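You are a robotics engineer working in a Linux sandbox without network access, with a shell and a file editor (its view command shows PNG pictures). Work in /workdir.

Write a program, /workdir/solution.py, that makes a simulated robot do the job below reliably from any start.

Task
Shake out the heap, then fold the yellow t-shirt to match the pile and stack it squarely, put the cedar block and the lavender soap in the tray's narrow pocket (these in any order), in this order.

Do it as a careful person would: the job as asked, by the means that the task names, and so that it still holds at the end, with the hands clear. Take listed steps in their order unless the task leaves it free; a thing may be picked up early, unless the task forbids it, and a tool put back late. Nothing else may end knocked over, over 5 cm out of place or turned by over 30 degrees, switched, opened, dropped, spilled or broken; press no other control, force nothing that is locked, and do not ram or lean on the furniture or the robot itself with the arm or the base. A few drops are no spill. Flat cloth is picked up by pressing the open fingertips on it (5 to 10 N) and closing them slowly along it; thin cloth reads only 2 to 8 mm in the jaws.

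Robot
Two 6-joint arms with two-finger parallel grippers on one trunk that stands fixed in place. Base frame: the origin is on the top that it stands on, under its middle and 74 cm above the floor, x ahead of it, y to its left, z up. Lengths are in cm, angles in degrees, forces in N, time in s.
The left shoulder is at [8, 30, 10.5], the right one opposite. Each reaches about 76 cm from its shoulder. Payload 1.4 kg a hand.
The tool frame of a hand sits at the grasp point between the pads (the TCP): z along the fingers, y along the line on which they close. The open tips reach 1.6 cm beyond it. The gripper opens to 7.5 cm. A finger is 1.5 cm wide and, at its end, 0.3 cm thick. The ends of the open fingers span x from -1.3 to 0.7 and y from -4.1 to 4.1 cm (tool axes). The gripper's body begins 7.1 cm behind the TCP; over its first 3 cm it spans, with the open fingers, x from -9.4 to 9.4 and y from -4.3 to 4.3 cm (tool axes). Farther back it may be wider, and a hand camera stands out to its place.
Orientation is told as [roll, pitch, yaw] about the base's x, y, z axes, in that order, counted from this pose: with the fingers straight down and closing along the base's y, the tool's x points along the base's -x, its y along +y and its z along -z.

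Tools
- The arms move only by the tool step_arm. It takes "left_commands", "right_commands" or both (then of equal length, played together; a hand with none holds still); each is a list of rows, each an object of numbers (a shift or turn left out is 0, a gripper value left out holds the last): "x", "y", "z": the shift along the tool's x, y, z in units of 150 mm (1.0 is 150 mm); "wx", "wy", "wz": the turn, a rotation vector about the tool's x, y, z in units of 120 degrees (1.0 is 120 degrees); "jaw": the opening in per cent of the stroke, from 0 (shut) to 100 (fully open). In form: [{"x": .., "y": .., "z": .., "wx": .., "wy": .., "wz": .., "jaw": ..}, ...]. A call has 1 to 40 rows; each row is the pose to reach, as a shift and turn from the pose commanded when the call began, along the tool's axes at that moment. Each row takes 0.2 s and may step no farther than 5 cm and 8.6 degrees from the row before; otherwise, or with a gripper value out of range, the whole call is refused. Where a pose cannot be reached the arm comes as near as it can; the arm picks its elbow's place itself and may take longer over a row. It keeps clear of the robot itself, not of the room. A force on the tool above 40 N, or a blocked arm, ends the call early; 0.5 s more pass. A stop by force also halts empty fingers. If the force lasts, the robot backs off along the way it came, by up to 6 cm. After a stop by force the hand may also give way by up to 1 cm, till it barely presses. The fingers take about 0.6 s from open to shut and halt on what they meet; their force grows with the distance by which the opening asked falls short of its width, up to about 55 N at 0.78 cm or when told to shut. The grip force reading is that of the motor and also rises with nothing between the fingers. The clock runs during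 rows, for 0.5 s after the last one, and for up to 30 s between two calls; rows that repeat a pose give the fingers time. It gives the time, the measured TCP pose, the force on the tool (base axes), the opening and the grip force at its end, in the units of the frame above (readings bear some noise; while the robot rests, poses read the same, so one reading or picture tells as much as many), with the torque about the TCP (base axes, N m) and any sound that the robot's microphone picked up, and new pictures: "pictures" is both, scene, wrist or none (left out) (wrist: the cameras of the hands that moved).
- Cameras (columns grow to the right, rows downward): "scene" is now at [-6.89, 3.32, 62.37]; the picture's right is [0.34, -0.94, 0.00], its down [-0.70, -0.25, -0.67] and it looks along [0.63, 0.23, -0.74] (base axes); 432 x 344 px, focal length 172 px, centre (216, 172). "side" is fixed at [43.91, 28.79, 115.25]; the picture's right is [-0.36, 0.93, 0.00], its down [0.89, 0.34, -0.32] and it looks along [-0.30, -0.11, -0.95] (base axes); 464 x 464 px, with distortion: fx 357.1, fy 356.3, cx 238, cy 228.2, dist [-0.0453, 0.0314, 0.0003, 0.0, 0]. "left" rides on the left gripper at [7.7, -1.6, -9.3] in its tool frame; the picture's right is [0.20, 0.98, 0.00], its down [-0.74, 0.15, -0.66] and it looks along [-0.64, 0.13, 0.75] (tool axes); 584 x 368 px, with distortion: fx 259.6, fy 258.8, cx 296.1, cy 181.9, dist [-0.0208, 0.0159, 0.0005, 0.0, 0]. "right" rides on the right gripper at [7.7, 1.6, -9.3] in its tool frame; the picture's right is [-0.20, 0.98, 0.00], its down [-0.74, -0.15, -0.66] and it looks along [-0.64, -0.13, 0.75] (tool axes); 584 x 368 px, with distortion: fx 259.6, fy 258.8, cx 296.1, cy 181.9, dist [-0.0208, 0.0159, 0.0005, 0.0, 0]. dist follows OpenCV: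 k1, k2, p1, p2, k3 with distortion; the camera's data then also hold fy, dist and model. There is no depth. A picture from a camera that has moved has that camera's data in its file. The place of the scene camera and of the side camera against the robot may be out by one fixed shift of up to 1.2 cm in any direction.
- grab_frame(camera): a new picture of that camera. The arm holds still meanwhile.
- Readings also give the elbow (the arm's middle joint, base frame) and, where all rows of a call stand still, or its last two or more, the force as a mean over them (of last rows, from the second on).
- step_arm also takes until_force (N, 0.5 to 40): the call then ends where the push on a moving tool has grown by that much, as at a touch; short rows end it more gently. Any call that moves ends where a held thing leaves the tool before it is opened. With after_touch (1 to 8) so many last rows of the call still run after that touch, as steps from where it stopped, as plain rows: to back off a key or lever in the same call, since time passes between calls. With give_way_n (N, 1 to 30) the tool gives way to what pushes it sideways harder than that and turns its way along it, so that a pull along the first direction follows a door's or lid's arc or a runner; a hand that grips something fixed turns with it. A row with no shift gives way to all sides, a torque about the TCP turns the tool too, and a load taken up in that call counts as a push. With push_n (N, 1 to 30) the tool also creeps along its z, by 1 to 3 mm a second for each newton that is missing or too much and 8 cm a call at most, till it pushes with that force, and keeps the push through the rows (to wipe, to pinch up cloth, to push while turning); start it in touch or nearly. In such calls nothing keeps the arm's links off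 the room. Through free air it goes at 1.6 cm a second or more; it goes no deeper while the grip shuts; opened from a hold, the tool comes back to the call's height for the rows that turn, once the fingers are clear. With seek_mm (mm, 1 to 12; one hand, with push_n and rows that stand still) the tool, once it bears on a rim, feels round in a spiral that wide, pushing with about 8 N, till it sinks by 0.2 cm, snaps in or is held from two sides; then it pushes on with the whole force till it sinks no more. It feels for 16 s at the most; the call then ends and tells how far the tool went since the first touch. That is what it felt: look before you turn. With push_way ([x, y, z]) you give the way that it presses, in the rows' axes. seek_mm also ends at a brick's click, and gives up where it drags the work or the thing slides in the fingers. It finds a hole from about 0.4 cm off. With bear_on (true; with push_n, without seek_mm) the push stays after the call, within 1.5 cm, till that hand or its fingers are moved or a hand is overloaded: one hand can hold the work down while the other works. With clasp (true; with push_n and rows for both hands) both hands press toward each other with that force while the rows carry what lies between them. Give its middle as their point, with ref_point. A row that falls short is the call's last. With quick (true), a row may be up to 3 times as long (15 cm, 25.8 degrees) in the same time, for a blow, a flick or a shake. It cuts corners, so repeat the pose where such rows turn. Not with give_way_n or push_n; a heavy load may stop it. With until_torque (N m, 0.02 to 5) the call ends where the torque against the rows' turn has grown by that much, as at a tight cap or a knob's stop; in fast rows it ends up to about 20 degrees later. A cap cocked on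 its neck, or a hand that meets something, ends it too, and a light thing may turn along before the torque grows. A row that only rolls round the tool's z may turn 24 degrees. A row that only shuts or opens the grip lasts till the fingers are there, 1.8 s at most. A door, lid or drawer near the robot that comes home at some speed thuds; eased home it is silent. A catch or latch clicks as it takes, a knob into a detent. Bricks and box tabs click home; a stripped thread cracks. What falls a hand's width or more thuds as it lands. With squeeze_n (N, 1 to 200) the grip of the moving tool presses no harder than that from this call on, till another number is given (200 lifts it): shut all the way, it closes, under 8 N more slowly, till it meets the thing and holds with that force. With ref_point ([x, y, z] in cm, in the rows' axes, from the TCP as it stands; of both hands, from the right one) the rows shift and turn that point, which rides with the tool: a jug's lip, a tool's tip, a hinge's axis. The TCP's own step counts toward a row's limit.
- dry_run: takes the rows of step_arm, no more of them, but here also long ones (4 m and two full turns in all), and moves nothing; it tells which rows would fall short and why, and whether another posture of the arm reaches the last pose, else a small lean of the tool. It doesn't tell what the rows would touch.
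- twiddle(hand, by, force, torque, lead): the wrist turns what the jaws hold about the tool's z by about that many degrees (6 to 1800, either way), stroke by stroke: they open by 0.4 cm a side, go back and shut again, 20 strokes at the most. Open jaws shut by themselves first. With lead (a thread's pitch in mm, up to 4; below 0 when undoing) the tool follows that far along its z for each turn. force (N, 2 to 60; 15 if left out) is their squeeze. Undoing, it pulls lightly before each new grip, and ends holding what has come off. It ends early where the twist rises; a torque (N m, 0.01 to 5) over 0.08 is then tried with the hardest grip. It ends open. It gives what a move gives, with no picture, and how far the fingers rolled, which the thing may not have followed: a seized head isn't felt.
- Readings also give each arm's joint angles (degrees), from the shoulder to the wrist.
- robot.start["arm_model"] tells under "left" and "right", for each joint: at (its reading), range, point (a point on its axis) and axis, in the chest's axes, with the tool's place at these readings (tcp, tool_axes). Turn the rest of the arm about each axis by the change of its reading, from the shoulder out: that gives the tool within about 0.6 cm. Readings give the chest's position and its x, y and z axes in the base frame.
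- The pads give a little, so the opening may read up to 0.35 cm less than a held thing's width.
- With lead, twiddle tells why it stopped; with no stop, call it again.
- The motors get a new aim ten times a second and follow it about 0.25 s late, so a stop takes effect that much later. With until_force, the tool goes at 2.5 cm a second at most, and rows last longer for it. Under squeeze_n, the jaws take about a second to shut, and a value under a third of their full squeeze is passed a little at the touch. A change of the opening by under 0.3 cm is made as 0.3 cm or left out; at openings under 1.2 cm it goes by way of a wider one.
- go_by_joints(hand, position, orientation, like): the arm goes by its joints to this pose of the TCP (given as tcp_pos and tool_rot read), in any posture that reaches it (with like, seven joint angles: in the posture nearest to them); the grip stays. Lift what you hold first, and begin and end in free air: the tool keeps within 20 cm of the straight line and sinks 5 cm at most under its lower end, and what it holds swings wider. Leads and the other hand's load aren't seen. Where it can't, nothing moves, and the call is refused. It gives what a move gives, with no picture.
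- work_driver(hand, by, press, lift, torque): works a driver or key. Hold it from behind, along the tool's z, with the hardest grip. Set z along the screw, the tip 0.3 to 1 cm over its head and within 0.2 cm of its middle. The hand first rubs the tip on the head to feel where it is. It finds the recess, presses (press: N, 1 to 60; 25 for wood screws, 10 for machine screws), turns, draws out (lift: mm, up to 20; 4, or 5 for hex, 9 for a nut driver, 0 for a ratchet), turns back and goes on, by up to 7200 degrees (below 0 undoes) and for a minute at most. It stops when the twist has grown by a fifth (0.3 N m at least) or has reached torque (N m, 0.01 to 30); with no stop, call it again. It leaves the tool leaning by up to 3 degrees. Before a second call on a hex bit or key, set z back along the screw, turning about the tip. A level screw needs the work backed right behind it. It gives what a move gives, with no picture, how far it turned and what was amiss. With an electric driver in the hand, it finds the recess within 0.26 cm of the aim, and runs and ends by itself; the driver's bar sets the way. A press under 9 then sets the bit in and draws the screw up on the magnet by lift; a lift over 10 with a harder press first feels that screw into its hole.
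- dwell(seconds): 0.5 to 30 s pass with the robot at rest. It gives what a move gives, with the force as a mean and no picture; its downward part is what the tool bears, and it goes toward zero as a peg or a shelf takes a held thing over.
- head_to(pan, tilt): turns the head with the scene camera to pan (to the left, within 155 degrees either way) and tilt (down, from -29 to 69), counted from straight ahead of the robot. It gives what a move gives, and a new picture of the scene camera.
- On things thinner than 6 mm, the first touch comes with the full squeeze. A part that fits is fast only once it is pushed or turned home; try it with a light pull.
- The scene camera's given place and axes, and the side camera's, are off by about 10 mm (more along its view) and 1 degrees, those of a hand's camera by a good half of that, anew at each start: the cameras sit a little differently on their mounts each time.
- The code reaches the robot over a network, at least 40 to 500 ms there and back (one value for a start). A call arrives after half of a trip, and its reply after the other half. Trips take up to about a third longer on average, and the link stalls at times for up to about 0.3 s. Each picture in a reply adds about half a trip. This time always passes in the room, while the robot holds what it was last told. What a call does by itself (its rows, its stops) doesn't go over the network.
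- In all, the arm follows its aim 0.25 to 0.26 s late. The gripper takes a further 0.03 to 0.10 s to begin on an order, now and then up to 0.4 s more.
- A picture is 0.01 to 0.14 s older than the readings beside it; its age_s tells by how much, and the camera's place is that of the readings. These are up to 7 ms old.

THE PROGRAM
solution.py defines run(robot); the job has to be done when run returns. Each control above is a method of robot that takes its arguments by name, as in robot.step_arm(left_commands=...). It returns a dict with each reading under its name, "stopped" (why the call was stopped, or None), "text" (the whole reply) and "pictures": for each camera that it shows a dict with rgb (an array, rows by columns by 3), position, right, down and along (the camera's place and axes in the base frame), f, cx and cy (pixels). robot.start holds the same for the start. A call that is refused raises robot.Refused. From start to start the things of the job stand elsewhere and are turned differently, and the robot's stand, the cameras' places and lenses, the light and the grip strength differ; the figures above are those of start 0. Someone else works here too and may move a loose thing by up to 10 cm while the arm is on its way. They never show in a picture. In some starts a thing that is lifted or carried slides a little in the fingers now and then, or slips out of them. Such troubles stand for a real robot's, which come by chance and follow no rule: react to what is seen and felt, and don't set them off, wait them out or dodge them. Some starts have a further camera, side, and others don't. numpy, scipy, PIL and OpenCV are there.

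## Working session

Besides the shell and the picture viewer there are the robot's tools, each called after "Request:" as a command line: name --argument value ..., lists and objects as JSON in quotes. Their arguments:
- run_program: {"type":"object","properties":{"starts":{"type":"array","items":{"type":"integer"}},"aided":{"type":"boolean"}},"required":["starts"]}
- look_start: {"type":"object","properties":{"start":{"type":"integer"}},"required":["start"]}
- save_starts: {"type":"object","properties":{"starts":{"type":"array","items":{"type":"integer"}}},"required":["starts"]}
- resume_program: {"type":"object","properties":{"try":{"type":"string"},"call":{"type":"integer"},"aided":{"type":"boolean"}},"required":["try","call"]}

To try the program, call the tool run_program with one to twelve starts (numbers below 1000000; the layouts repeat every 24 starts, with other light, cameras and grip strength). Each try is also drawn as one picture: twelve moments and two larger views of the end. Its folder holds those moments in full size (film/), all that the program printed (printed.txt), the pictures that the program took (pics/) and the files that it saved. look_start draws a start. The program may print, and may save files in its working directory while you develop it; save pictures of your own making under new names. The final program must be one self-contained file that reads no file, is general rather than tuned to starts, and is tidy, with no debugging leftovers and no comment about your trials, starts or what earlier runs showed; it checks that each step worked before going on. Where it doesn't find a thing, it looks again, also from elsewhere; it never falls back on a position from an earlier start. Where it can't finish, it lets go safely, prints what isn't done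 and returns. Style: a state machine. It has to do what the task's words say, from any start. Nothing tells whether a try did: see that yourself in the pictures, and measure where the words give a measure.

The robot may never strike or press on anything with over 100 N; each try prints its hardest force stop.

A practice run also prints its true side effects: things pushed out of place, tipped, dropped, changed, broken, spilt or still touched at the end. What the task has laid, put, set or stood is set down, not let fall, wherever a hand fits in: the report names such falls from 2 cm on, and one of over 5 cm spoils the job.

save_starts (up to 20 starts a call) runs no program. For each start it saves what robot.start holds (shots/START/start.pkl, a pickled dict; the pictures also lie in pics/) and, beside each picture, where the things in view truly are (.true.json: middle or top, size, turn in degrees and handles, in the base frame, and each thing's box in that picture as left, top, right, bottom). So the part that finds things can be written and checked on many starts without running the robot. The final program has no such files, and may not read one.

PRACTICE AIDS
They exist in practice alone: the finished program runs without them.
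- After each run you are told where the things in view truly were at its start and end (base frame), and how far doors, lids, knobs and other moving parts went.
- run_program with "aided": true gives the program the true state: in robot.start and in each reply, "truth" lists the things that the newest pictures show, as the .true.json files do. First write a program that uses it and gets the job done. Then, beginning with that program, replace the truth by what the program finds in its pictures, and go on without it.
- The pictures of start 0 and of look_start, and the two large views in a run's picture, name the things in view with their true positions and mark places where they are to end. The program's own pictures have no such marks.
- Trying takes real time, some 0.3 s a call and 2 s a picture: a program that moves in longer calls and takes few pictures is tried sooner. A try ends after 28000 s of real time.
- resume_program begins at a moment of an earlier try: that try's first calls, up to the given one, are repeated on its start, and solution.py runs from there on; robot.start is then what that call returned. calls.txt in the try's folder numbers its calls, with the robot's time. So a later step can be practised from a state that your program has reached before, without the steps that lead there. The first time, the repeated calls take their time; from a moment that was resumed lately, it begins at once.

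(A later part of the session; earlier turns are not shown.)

```bash
cd /workdir; ls; ls dev src runs | head -150
```

```text
dev
out
pics
runs
shots
solution.py
src
start0
dev:
G.py
__pycache__
body.py
cam.py
e_job_015.py
exp009.py
exp017.py
exp019.py
gapcheck.py
kin.py
lib.py
mock.py
mock2.py
mot.py
orth.py
ov.py
pics.py
sheet.py
shut.sh
strip.py
t_cal.py
t_heap.py
t_tip.py
t_two.py
t_wrist.py
wrap.py

runs:
003_start2
004_start0
005_start0
005_start2
005_start4
006_start100
006_start124
006_start28
006_start4
006_start52
006_start76
007_start100
007_start124
007_start28
007_start4
007_start52
007_start76
008_start109
008_start13
008_start133
008_start157
008_start181
008_start37
008_start61
008_start85
009_start109
009_start13
009_start133
009_start157
009_start181
009_start205
009_start229
009_start253
009_start277
009_start37
009_start61
009_start85
010_start13
010_start37
010_start61
010_start85
011_start109
011_start133
011_start157
011_start181
012_start13
012_start37
012_start61
012_start85
013_start109
013_start13
013_start133
013_start157
013_start181
013_start196
013_start218
013_start246
013_start284
013_start37
013_start61
013_start85
014_start109
014_start13
014_start133
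014_start157
014_start181
014_start196
014_start218
014_start246
014_start284
014_start37
014_start61
014_start85
015_start108
015_start123
015_start13
015_start152
015_start182
015_start196
015_start218
015_start24
015_start246
015_start284
015_start59
015_start81
016_start196
017_start196
018_start196

src:
a_head.py
b_see.py
c_shape.py
d_move.py
e_job.py
```

```bash
cd /workdir; cat solution.py; cat src/a_head.py src/b_see.py
```

```text
import sys; sys.path.insert(0,'/workdir/dev')
from wrap import *
@safe
def run(robot):
    G,R=load(robot); V=G['V']; V.update(state='fold_half'); log(V)
    for f in ('gapcheck','exp019'): exec(compile(open('/workdir/dev/%s.py'%f).read(),f,'exec'),G)
    G['run'](R)
"""Shake out and fold the yellow t-shirt, stack it on the pile, then stow the block and the soap.

Lengths are in cm and angles in degrees, in the robot's base frame.
"""
import cv2
import numpy as np
from scipy import ndimage
from scipy.optimize import least_squares
from scipy.spatial.transform import Rotation, Slerp

HANDS = ("left", "right")
SIDE = {"left": 1, "right": -1}


class Trouble(Exception):
    """A step did not give the result that the next one needs."""


def vec(*values):
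    return np.array(values, float)


def unit(v):
    return np.asarray(v, float) / (np.linalg.norm(v) + 1e-9)


def bearing(v):
    return float(np.degrees(np.arctan2(v[1], v[0])))


def heading(angle):
    return vec(np.cos(np.radians(angle)), np.sin(np.radians(angle)))


def left_of(v):
    return vec(-v[1], v[0])


def wrapped(angle, period=360):
    return (angle + period / 2) % period - period / 2


# ---------------------------------------------------------------- pictures

# Colours as (log red/green, log blue/green), counted from the table's own colour.
TINTS = {"shirt": (0.29, -0.57), "block": (0.58, -0.15), "soap": (0.19, 0.33), "pile": (0.23, 0.38)}
PLATE_X, PLATE_Y, PLATE_Z = (2.6, 9.3), 20.0, 0.2     # inner ends of the arms' mounting plates


class Picture:
    """A camera picture with its pose; `mount` is a correction (shift, turn) in the camera's axes."""

    def __init__(self, data, mount=np.zeros(6)):
        self.data = data
        axes = np.array([data["right"], data["down"], data["along"]], float).T
        self.position = np.array(data["position"], float) + axes @ mount[:3]
        self.axes = axes @ Rotation.from_rotvec(np.radians(mount[3:])).as_matrix()
        self.matrix = np.array([[data["f"], 0, data["cx"]], [0, data.get("fy", data["f"]), data["cy"]], [0, 0, 1]])
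        self.distortion = np.array(data.get("dist", np.zeros(5)), float)

    def pixels(self, points):
        x, y, z = np.moveaxis((np.asarray(points, float) - self.position) @ self.axes, -1, 0)
        z = np.maximum(z, 1e-3)
        x, y = np.clip(x / z, -3, 3), np.clip(y / z, -3, 3)
        k1, k2, p1, p2, k3 = self.distortion
        r = x * x + y * y
        gain = 1 + r * (k1 + r * (k2 + r * k3))
        x, y = x * gain + 2 * p1 * x * y + p2 * (r + 2 * x * x), y * gain + p1 * (r + 2 * y * y) + 2 * p2 * x * y
        return np.stack([x, y], -1) * self.matrix.diagonal()[:2] + self.matrix[:2, 2]

    def rays(self, pixels):
        flat = cv2.undistortPoints(np.array(pixels, float).reshape(-1, 1, 2), self.matrix, self.distortion)[:, 0]
        return np.c_[flat, np.ones(len(flat))] @ self.axes.T

    def places(self, pixels, z):
        rays = self.rays(pixels)
        return self.position[:2] + rays[:, :2] * ((z - self.position[2]) / rays[:, 2])[:, None]


class Plan:
    """A picture redrawn from above on the level z: rows run along x, columns along y."""

    def __init__(self, picture, xs, ys, z, table_tint=(0, 0), cell=0.25):
        self.origin, self.cell = vec(xs[0], ys[0]), cell
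        self.x, self.y = np.meshgrid(np.arange(*xs, cell), np.arange(*ys, cell), indexing="ij")
        u, v = np.moveaxis(picture.pixels(np.dstack([self.x, self.y, 0 * self.x + z])).astype(np.float32), -1, 0)
        rgb = np.asarray(picture.data["rgb"], np.float32)
        self.seen = (u > 1) & (v > 1) & (u < rgb.shape[1] - 2) & (v < rgb.shape[0] - 2)
        self.rgb = cv2.remap(cv2.GaussianBlur(rgb, (0, 0), 0.5), u, v, cv2.INTER_LINEAR, None, cv2.BORDER_REPLICATE)
        red, self.light, blue = np.moveaxis(np.log(self.rgb + 6), -1, 0)
        self.red, self.blue = red - self.light - table_tint[0], blue - self.light - table_tint[1]

    def points(self, mask):
        return np.c_[self.x[mask], self.y[mask]]

    def sample(self, field, points):
        cells = np.moveaxis((np.asarray(points, float) - self.origin) / self.cell, -1, 0)
        return ndimage.map_coordinates(np.asarray(field, np.float32), cells, order=1, mode="nearest")

    def smooth(self, field, cm):
        return cv2.GaussianBlur(np.asarray(field, np.float32), (0, 0), cm / self.cell)

    def disc(self, radius):
        return cv2.getStructuringElement(cv2.MORPH_ELLIPSE, (2 * round(radius / self.cell) + 1,) * 2)

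    def opened(self, mask, radius):
        return cv2.morphologyEx(mask.astype(np.uint8), cv2.MORPH_OPEN, self.disc(radius)) > 0

    def closed(self, mask, radius):
        return cv2.morphologyEx(mask.astype(np.uint8), cv2.MORPH_CLOSE, self.disc(radius)) > 0

    def area(self, mask):
        return mask.sum() * self.cell ** 2

    def blobs(self, mask, least):
        """The connected parts of a mask that are at least so large, largest first."""
        count, labels, stats, _ = cv2.connectedComponentsWithStats(mask.astype(np.uint8))
        order = sorted(range(1, count), key=lambda i: -stats[i, cv2.CC_STAT_AREA])
        return [labels == i for i in order if stats[i, cv2.CC_STAT_AREA] * self.cell ** 2 >= least]

    def outline(self, mask):
        contours, _ = cv2.findContours(mask.astype(np.uint8), cv2.RETR_EXTERNAL, cv2.CHAIN_APPROX_NONE)
        return max(contours, key=len)[:, 0, ::-1] * self.cell + self.origin

    def coloured(self, name, share=0.5, spread=22):
        """Where the colour lies at least that share of the way from the table's towards the named one."""
        tint = vec(*TINTS[name])
        along = (self.red * tint[0] + self.blue * tint[1]) / (tint @ tint)
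        off = wrapped(np.degrees(np.arctan2(self.blue, self.red)) - bearing(tint))
        return self.seen & (along > share) & (np.abs(off) < spread)

    def greenest(self):
        """The table's colour, where it fills a good part of the plan."""
        red, blue = self.smooth(self.red, 0.5)[self.seen], self.smooth(self.blue, 0.5)[self.seen]
        bare = red < np.percentile(red, 20) + 0.05
        return vec(np.median(red[bare]), np.median(blue[bare]))


def fit_line(u, v, keep=0.7):
    """v = a + b u through the points that agree best; gives (a, b) and those points."""
    chosen = np.abs(v - np.median(v)) <= np.quantile(np.abs(v - np.median(v)), keep)
    for _ in range(5):
        b, a = np.polyfit(u[chosen], v[chosen], 1)
        miss = np.abs(v - a - b * u)
        chosen = miss <= max(np.quantile(miss, keep), 0.15)
    return (a, b), chosen


def plate_end(picture, tint, side):
    """The pixel of the middle of a mounting plate's inner end."""
    plan = Plan(picture, (-5, 17), sorted((side * 12, side * 32)), PLATE_Z, tint, cell=0.1)
    bare = plan.light - 1.5 * np.clip(plan.red + plan.blue, -0.1, 0.35)
    middle, half = vec(np.mean(PLATE_X), side * PLATE_Y), np.ptp(PLATE_X) / 2
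    shifts = np.stack(np.meshgrid(*[np.arange(-4.5, 4.5, 0.1)] * 2), -1).reshape(-1, 1, 2)
    end = [(x, 0) for x in np.linspace(0.6 - half, half - 0.6, 12)]
    edges = [(end, (0, -side))] + [([(s * half, side * y) for y in np.linspace(0.6, 4, 8)], (s, 0)) for s in (1, -1)]
    score = 0
    for points, normal in edges:
        at, step = middle + shifts + points, 0.25 * vec(*normal)
        score = score + np.sqrt(np.maximum((plan.sample(bare, at + step) - plan.sample(bare, at - step)).mean(1), 0))
    return picture.pixels(np.r_[middle + shifts[score.argmax(), 0], PLATE_Z])


def table_edge(picture, tint, axis, sign, span):
    """Pixels on a straight edge of the table: the front one (axis 0, sign 1) or the right one (1, -1)."""
    plan = Plan(picture, (-16, 76), (-76, 34), 0, tint)
    table = np.hypot(plan.smooth(plan.red, 0.4), plan.smooth(plan.blue, 0.4)) < 0.13
    normal, along = sign * np.eye(2)[axis], np.arange(*span, 0.5)
    lines = np.stack(np.meshgrid(np.arange(28, 70, 0.25), np.arange(-0.07, 0.071, 0.01)), -1).reshape(-1, 2)
    rims = (lines[:, :1] + lines[:, 1:] * along)[..., None] * normal + along[:, None] * np.eye(2)[1 - axis]
    drops = plan.sample(plan.light, rims - 0.7 * normal) - plan.sample(plan.light, rims + 0.7 * normal)
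    drops = np.clip(drops, 0, 0.8) * plan.sample(table & plan.seen, rims - 1.5 * normal)
    best = drops.sum(1).argmax()
    rim, steps = rims[best][drops[best] > 0.5 * drops[best].max()], np.arange(-1.2, 1.21, 0.1)
    falls = np.maximum(-np.diff(plan.sample(np.exp(plan.light), rim[:, None] + steps[:, None] * normal)), 0) ** 2
    rim = rim + (falls @ (steps[1:] - 0.05) / (falls.sum(1) + 1e-6))[:, None] * normal
    rim = rim[fit_line(rim[:, 1 - axis], rim[:, axis])[1]]
    return picture.pixels(np.c_[rim, np.zeros(len(rim))])


def calibrate(data):
    """From a view of the table: the head camera's mounting error, the table's colour, front x and right y."""
    picture = Picture(data)
    tint = Plan(picture, (-6, 32), (-19, 19), 0).greenest()
    ends = [plate_end(picture, tint, side) for side in (1, -1)]
    front, right = table_edge(picture, tint, 0, 1, (-34, 30)), table_edge(picture, tint, 1, -1, (-12, 48))

    def misses(mount):
        trial = Picture(data, mount)
        plates = trial.places(ends, PLATE_Z) - [(np.mean(PLATE_X), side * PLATE_Y) for side in (1, -1)]
        xs, ys = trial.places(front, 0)[:, 0], trial.places(right, 0)[:, 1]
        return np.r_[plates.ravel() / 0.12, (xs - xs.mean()) / (0.04 * len(xs) ** 0.5),
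                     (ys - ys.mean()) / (0.06 * len(ys) ** 0.5), mount / [0.7, 0.7, 1.1, 0.7, 0.7, 0.7]]

    mount = least_squares(misses, np.zeros(6)).x
    picture = Picture(data, mount)
    return mount, tint, picture.places(front, 0)[:, 0].mean(), picture.places(right, 0)[:, 1].mean()
```

```bash
cd /workdir; cat src/c_shape.py src/d_move.py
```

```text
# ---------------------------------------------------------------- outlines

def resampled(outline, step=0.25):
    """A closed outline as evenly spaced, lightly smoothed points that run anticlockwise."""
    if cv2.contourArea(outline.astype(np.float32), oriented=True) < 0:
        outline = outline[::-1]
    ring = ndimage.gaussian_filter1d(outline, 1.2, axis=0, mode="wrap")
    ring = np.vstack([ring, ring[:1]])
    run = np.r_[0, np.cumsum(np.linalg.norm(np.diff(ring, axis=0), axis=1))]
    return np.stack([np.interp(np.arange(0, run[-1], step), run, ring[:, i]) for i in (0, 1)], -1)


def corners(ring, arm=2.5, least=35):
    """The outward corners of a resampled outline: (point, outward direction, bend)."""
    n = int(arm / 0.25)
    before, after = ring - np.roll(ring, n, 0), np.roll(ring, -n, 0) - ring
    bend = wrapped(np.degrees(np.arctan2(after[:, 1], after[:, 0]) - np.arctan2(before[:, 1], before[:, 0])))
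    peaks = np.flatnonzero((bend == ndimage.maximum_filter1d(bend, n, mode="wrap")) & (bend > least))
    return [(ring[i], unit(unit(before[i]) - unit(after[i])), bend[i]) for i in peaks]


def opposite_tips(ring, eye):
    """Two sharp corners far apart, left one first. What lies behind a heap counts less: it may be the heap's top."""
    found, middle = corners(ring), ring.mean(0)
    away = unit(middle - eye[:2])

    def merit(a, b):
        behind = sum(max(0, (p - middle) @ away) for p in (a[0], b[0]))
        return np.linalg.norm(a[0] - b[0]) + 0.06 * (min(a[2], 90) + min(b[2], 90)) - 0.35 * behind

    pairs = [(a, b) for a in found for b in found if a[0][1] > b[0][1] + 6]
    if not pairs:
        raise Trouble("the shirt shows no corners to take")
    return max(pairs, key=lambda pair: merit(*pair))


# ---------------------------------------------------------------- arms
# A pose is (x, y, z, yaw, pitch, roll). With pitch the fingers point ahead along the yaw's heading and
# both tips stay level; with roll they point to the left of it, along the line on which they close.

DOWN = np.diag([-1.0, 1, -1])
SHOULDER = {hand: vec(6, 30 * SIDE[hand], 10.5) for hand in HANDS}
UPPER_ARM, FOREARM, WRIST, HAND, CRANK = 26.4, 25.22, 7.4, 16.63, 4.4
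JOINT_RANGE = vec(-148, -88, 10, -74, 2, -118), vec(173, 118, 161, 101.7, 178, 118)
HAND_BULK = np.array([(-4.4, 0, -13.5, 3.5), (-4.4, 0, -10.5, 3.6), (-4.4, 2, -8.3, 3), (-4.4, -2, -8.3, 3),
                      (-6.9, 0, -8.3, 2.8), (-1.9, 0, -8.3, 2.8), (-2.5, 0, -5, 2.8), (-0.8, 0, -1.5, 2.2),
                      (2, 0, -9.2, 1.3), (5, 0, -9.5, 1.3), (8.4, 0, -9.7, 2.4)])
POLE = np.array([(0, 0, z, 3.0) for z in range(0, 60, 4)])
TIPS = 1.6                                              # how far the fingertips reach beyond the TCP


def pose(place, z, yaw=0.0, pitch=0.0, roll=0.0):
    return vec(place[0], place[1], z, yaw, pitch, roll)


def posture(hand, place, axes):
    """The six joint angles, in radians, that bring the tool to a place with these axes."""
    x, z = axes[..., 0], axes[..., 2]
    wrist = place - CRANK * x - HAND * z - SHOULDER[hand]
    swing = np.arctan2(wrist[..., 1], wrist[..., 0])
    cos, sin = np.cos(swing), np.sin(swing)
    dip = wrapped(np.arctan2(z[..., 0] * cos + z[..., 1] * sin, z[..., 2]) - np.pi / 2, 2 * np.pi) + np.pi / 2
    out, up = np.hypot(wrist[..., 0], wrist[..., 1]) - 2 - WRIST * np.sin(dip), wrist[..., 2] - WRIST * np.cos(dip)
    elbow = np.arccos(np.clip((out ** 2 + up ** 2 - UPPER_ARM ** 2 - FOREARM ** 2) / (2 * UPPER_ARM * FOREARM), -1, 1))
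    lift = np.arctan2(out, up) - np.arctan2(FOREARM * np.sin(elbow), UPPER_ARM + FOREARM * np.cos(elbow))
    aside = np.pi / 2 + np.arcsin(np.clip(z[..., 1] * cos - z[..., 0] * sin, -1, 1))
    unrolled = np.stack([cos * np.cos(dip), sin * np.cos(dip), -np.sin(dip)], -1)
    roll = np.arctan2((x * np.cross(z, unrolled)).sum(-1), (x * unrolled).sum(-1))
    return np.stack([swing, lift, elbow, dip - lift - elbow, aside, roll], -1)


def joint_margin(hand, place, axes):
    """By how many degrees the arm's joints stay inside their range; negative where it cannot reach."""
    joints = np.degrees(posture(hand, place, axes)) * (-SIDE[hand], 1, 1, 1, 1, 1)
    return np.minimum(joints - JOINT_RANGE[0], JOINT_RANGE[1] - joints).min(-1)


def bulk(hand, places, axes):
    """The arm's body as balls (x, y, z, radius), from its base to its fingers, for each of several poses."""
    swing, lift, elbow, bend = posture(hand, places, axes).T[:4, :, None]
    way = lambda angle: np.c_[np.sin(angle) * np.cos(swing), np.sin(angle) * np.sin(swing), np.cos(angle)]
    root = SHOULDER[hand] + 2 * way(0 * lift + np.pi / 2)
    knee = root + UPPER_ARM * way(lift)
    hump, cuff = knee + 5 * way(lift + elbow - np.pi / 2), knee + FOREARM * way(lift + elbow)
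    wrist = cuff + WRIST * way(lift + elbow + bend)
    links = [(0 * root + SHOULDER[hand] - (0, 0, 7), root, 4.6, 2), (root + 5 * way(lift), knee - 4 * way(lift), 3.3, 5),
             (knee, hump + 2 * way(lift + elbow), 4.8, 2), (hump + 6 * way(lift + elbow), cuff, 3.7, 5),
             (wrist, wrist + 7 * way(lift + elbow + bend - np.pi / 2), 3.6, 3)]
    balls = [np.c_[a + share * (b - a), np.full(len(a), radius)] for a, b, radius, count in links
             for share in np.linspace(0, 1, count)]
    balls += [np.c_[places + axes @ ball[:3], np.full(len(places), ball[3])] for ball in HAND_BULK]
    return np.stack(balls, 1)


def room(first, second):
    """The least gap between two sets of balls."""
    apart = np.linalg.norm(first[..., :, None, :3] - second[..., None, :, :3], axis=-1)
    return (apart - first[..., :, None, 3] - second[..., None, :, 3]).min((-1, -2))


def plain_axes(poses):
    return Rotation.from_euler("ZYX", np.asarray(poses)[..., 3:] * (1, -1, 1), degrees=True).as_matrix() @ DOWN


def tool_axes(hand, poses):
    """The tool's axes for each pose, leaning away from the shoulder as far as reaching it takes."""
    away = poses[:, :2] - SHOULDER[hand][:2]
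    pivot = np.c_[away[:, 1], -away[:, 0], np.zeros(len(poses))] / np.linalg.norm(away, axis=1)[:, None]
    upright, leans = plain_axes(poses), np.radians(np.arange(0, 110, 3.0))
    trials = Rotation.from_rotvec((pivot[:, None] * leans[:, None]).reshape(-1, 3)).as_matrix()
    spare = joint_margin(hand, poses[:, None, :3], trials.reshape(len(poses), -1, 3, 3) @ upright[:, None]) - 3
    first = np.where((spare >= 0).any(1), (spare >= 0).argmax(1), spare.argmax(1))
    rows, before = np.arange(len(poses)), np.maximum(first - 1, 0)
    back = np.clip(spare[rows, first] / (spare[rows, first] - spare[rows, before] + 1e-9), 0, 1)
    lean = leans[first] - back * (leans[first] - leans[before])
    return Rotation.from_rotvec(pivot * lean[:, None]).as_matrix() @ upright


def crowding(poses):
    """For each of several poses of the hands, how far they are from having ample room and reach."""
    bodies, short = [], 0
    for hand, trials in poses.items():
        axes = tool_axes(hand, trials)
        bodies.append(bulk(hand, trials[:, :3], axes))
        own = np.minimum(room(bodies[-1][:, 14:], bodies[-1][:, :7]), room(bodies[-1], POLE))
        short = short + np.maximum(3 - own, 0) + np.maximum(2 - joint_margin(hand, trials[:, :3], axes), 0)
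    return short + (np.maximum(3.5 - room(*bodies), 0) if len(bodies) > 1 else 0)


def eased(poses, before=None, stiffness=(1, 1, 1)):
    """These poses, turned just enough to give the arms room; `before` is how the previous ones were turned."""
    chance = np.random.default_rng(0)
    before = np.zeros((len(poses), 3)) if before is None else before
    turns, wanted = before, np.array(list(poses.values()))
    for spread in (15, 12, 8, 5, 3):
        trials = turns + spread * chance.normal(size=(48, len(poses), 3)) / stiffness
        trials[0], trials[1], trials[2] = turns, 0, turns / 2
        tried = wanted + np.concatenate([0 * trials, trials], -1)
        effort = ((trials * stiffness) ** 2 + (trials - before) ** 2).sum((1, 2)) / 900
        turns = trials[(effort + crowding(dict(zip(poses, tried.swapaxes(0, 1)))) ** 2).argmin()]
    return dict(zip(poses, wanted + np.c_[0 * turns, turns])), turns


def row_between(start, end):
    shift = start[1].T @ (end[0] - start[0]) / 15
    turn = np.degrees(Rotation.from_matrix(start[1].T @ end[1]).as_rotvec()) / 120
    return dict(zip(("x", "y", "z", "wx", "wy", "wz"), map(float, np.r_[shift, turn])))


class Arms:
    """Keeps track of what each hand was last told, since all rows count from that."""

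    def __init__(self, robot):
        self.robot, self.reading = robot, robot.start
        self.aim = {hand: self.measured(hand) for hand in HANDS}
        self.pose = {hand: np.r_[self.aim[hand][0], self.reading[hand + "_tool_rot"][2], 0, 0] for hand in HANDS}
        self.unsure = set(HANDS)

    def measured(self, hand):
        axes = Rotation.from_euler("xyz", self.reading[hand + "_tool_rot"], degrees=True).as_matrix() @ DOWN
        return np.array(self.reading[hand + "_tcp_pos"], float), axes

    def opening(self, hand):
        return self.reading[hand + "_opening"]

    def call(self, name, **arguments):
        self.reading = {**self.reading, "stopped": None, **getattr(self.robot, name)(**arguments)}
        return self.reading

    def step(self, rows, **options):
        """Plays one call of (place, axes, jaw) rows for each hand; tells whether it ran to its end."""
        commands = {hand + "_commands": [dict(row_between(self.aim[hand], row), **row[2]) for row in rows[hand]]
                    for hand in rows}
        reply = self.call("step_arm", **commands, **options)
        whole = not reply["stopped"] and "out of reach" not in reply["text"]
        for hand in rows:
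            self.aim[hand] = rows[hand][-1][:2] if whole else self.measured(hand)
            if not whole:
                self.pose[hand] = np.r_[self.aim[hand][0], self.reading[hand + "_tool_rot"][2], 0, 0]
                self.unsure.add(hand)
        return whole

    def settle(self, hand):
        """In free air: sets the hand's aim outright, after a call has left it in doubt."""
        axes = tool_axes(hand, self.pose[hand][None])[0]
        angles = Rotation.from_matrix(axes @ DOWN).as_euler("xyz", degrees=True)
        reply = self.call("go_by_joints", hand=hand, position=self.pose[hand][:3].tolist(), orientation=angles.tolist())
        self.aim[hand] = self.measured(hand) if reply["stopped"] else (self.pose[hand][:3].copy(), axes)
        self.unsure.discard(hand)

    def can_reach(self, ways):
        """Whether the hands can pass through these poses without meeting the robot."""
        commands = {hand + "_commands": [row_between(self.aim[hand], row) for row in
                                         zip(np.array(way)[:, :3], tool_axes(hand, np.array(way)))]
                    for hand, way in ways.items()}
        return "fall short" not in self.robot.dry_run(**commands)["text"]


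class Motion:
    """A way for one or both hands, built leg by leg and then played."""

    def __init__(self, arms, hands):
        self.arms, self.grip, self.quick = arms, {hand: {} for hand in hands}, False
        self.pose = {hand: arms.pose[hand] for hand in hands}
        self.last = {hand: arms.aim[hand] for hand in hands}
        self.rows = {hand: [] for hand in hands}
        self.turns = np.zeros((len(hands), 3))

    def jaw(self, cm, hands=HANDS):
        self.grip.update({hand: {"jaw": float(np.clip(cm / 0.075, 0, 100))} for hand in self.grip if hand in hands})
        return self

    def to(self, poses, speed=24):
        """On to these poses, at so many cm a second at the most."""
        step, turn = speed / 5, np.radians(8.3 if speed < 25 else min(speed / 2.5, 24))
        self.quick |= speed >= 25
        places, turns, effort = {}, {}, 1e-6
        for hand in self.rows:
            way = np.linspace(self.pose[hand], poses.get(hand, self.pose[hand]), 25)
            places[hand] = np.vstack([self.last[hand][0], way[1:, :3]])
            turns[hand] = Rotation.from_matrix(np.concatenate([[self.last[hand][1]], tool_axes(hand, way[1:])]))
            effort = np.maximum(effort, np.linalg.norm(np.diff(places[hand], axis=0), axis=1) / step)
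            effort = np.maximum(effort, (turns[hand][:-1].inv() * turns[hand][1:]).magnitude() / turn)
            self.pose[hand] = way[-1]
        run = np.r_[0, np.cumsum(effort)]
        marks = np.linspace(0, run[-1], int(np.ceil(run[-1])) + 1)[1:]
        for hand in self.rows:
            stops = np.stack([np.interp(marks, run, places[hand][:, i]) for i in range(3)], -1)
            self.rows[hand] += [(*row, self.grip[hand]) for row in zip(stops, Slerp(run, turns[hand])(marks).as_matrix())]
            self.last[hand] = self.rows[hand][-1][:2]
        return self

    def ease(self, poses, speed=24):
        """On to these poses in short legs, the hands turning as far as it takes to keep clear of the robot."""
        starts = {hand: self.pose[hand] - np.r_[0, 0, 0, turn] for hand, turn in zip(self.rows, self.turns)}
        legs = int(max(np.linalg.norm(poses[hand][:3] - starts[hand][:3]) for hand in starts) / 5) + 1
        for share in np.arange(1, legs + 1) / legs:
            leg, self.turns = eased({hand: start + share * (poses[hand] - start) for hand, start in starts.items()}, self.turns)
            self.to(leg, speed)
        return self

    def travel(self, poses):
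        """On through free air, giving the arms' own shoulders a wide berth."""
        bends = {}
        for hand, end in poses.items():
            start = self.pose[hand]
            share = (SHOULDER[hand][1] - start[1]) / (end[1] - start[1] + 1e-9)
            bend = start + share * (end - start)
            if 0 < share < 1 and bend[0] < 25:
                bends[hand] = np.r_[25, bend[1], max(bend[2], 11), bend[3:]]
        if bends:
            self.to({hand: bends.get(hand, (self.pose[hand] + end) / 2) for hand, end in poses.items()}, 50)
        return self.to(poses, 50)

    def by(self, x=0.0, y=0.0, z=0.0, speed=24):
        return self.to({hand: self.pose[hand] + (x, y, z, 0, 0, 0) for hand in self.rows}, speed)

    def wait(self, rows):
        """Rows that all but stand still, so that each takes its usual time whatever the fingers do."""
        for hand, (place, axes) in self.last.items():
            self.rows[hand] += [(place + (0, 0, 0.06 * (i % 2)), axes, self.grip[hand]) for i in range(rows - 1, -1, -1)]
        return self

    def shut(self, rows):
        """Fingers that rub on cloth close slowly, and stay where they are when the call ends."""
        for hand, (place, axes) in self.jaw(0).last.items():
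            self.rows[hand].append((place, axes, self.grip[hand]))
        return self.wait(rows)

    def play(self, pictures=None, **options):
        """Tells whether the hands got to the end."""
        count = len(next(iter(self.rows.values())))
        if self.quick:
            options["quick"] = True
        self.arms.pose.update(self.pose)
        for first in range(0, count, 40):
            if pictures and first + 40 >= count:
                options["pictures"] = pictures
            if not self.arms.step({hand: rows[first:first + 40] for hand, rows in self.rows.items()}, **options):
                return False
        return True
```

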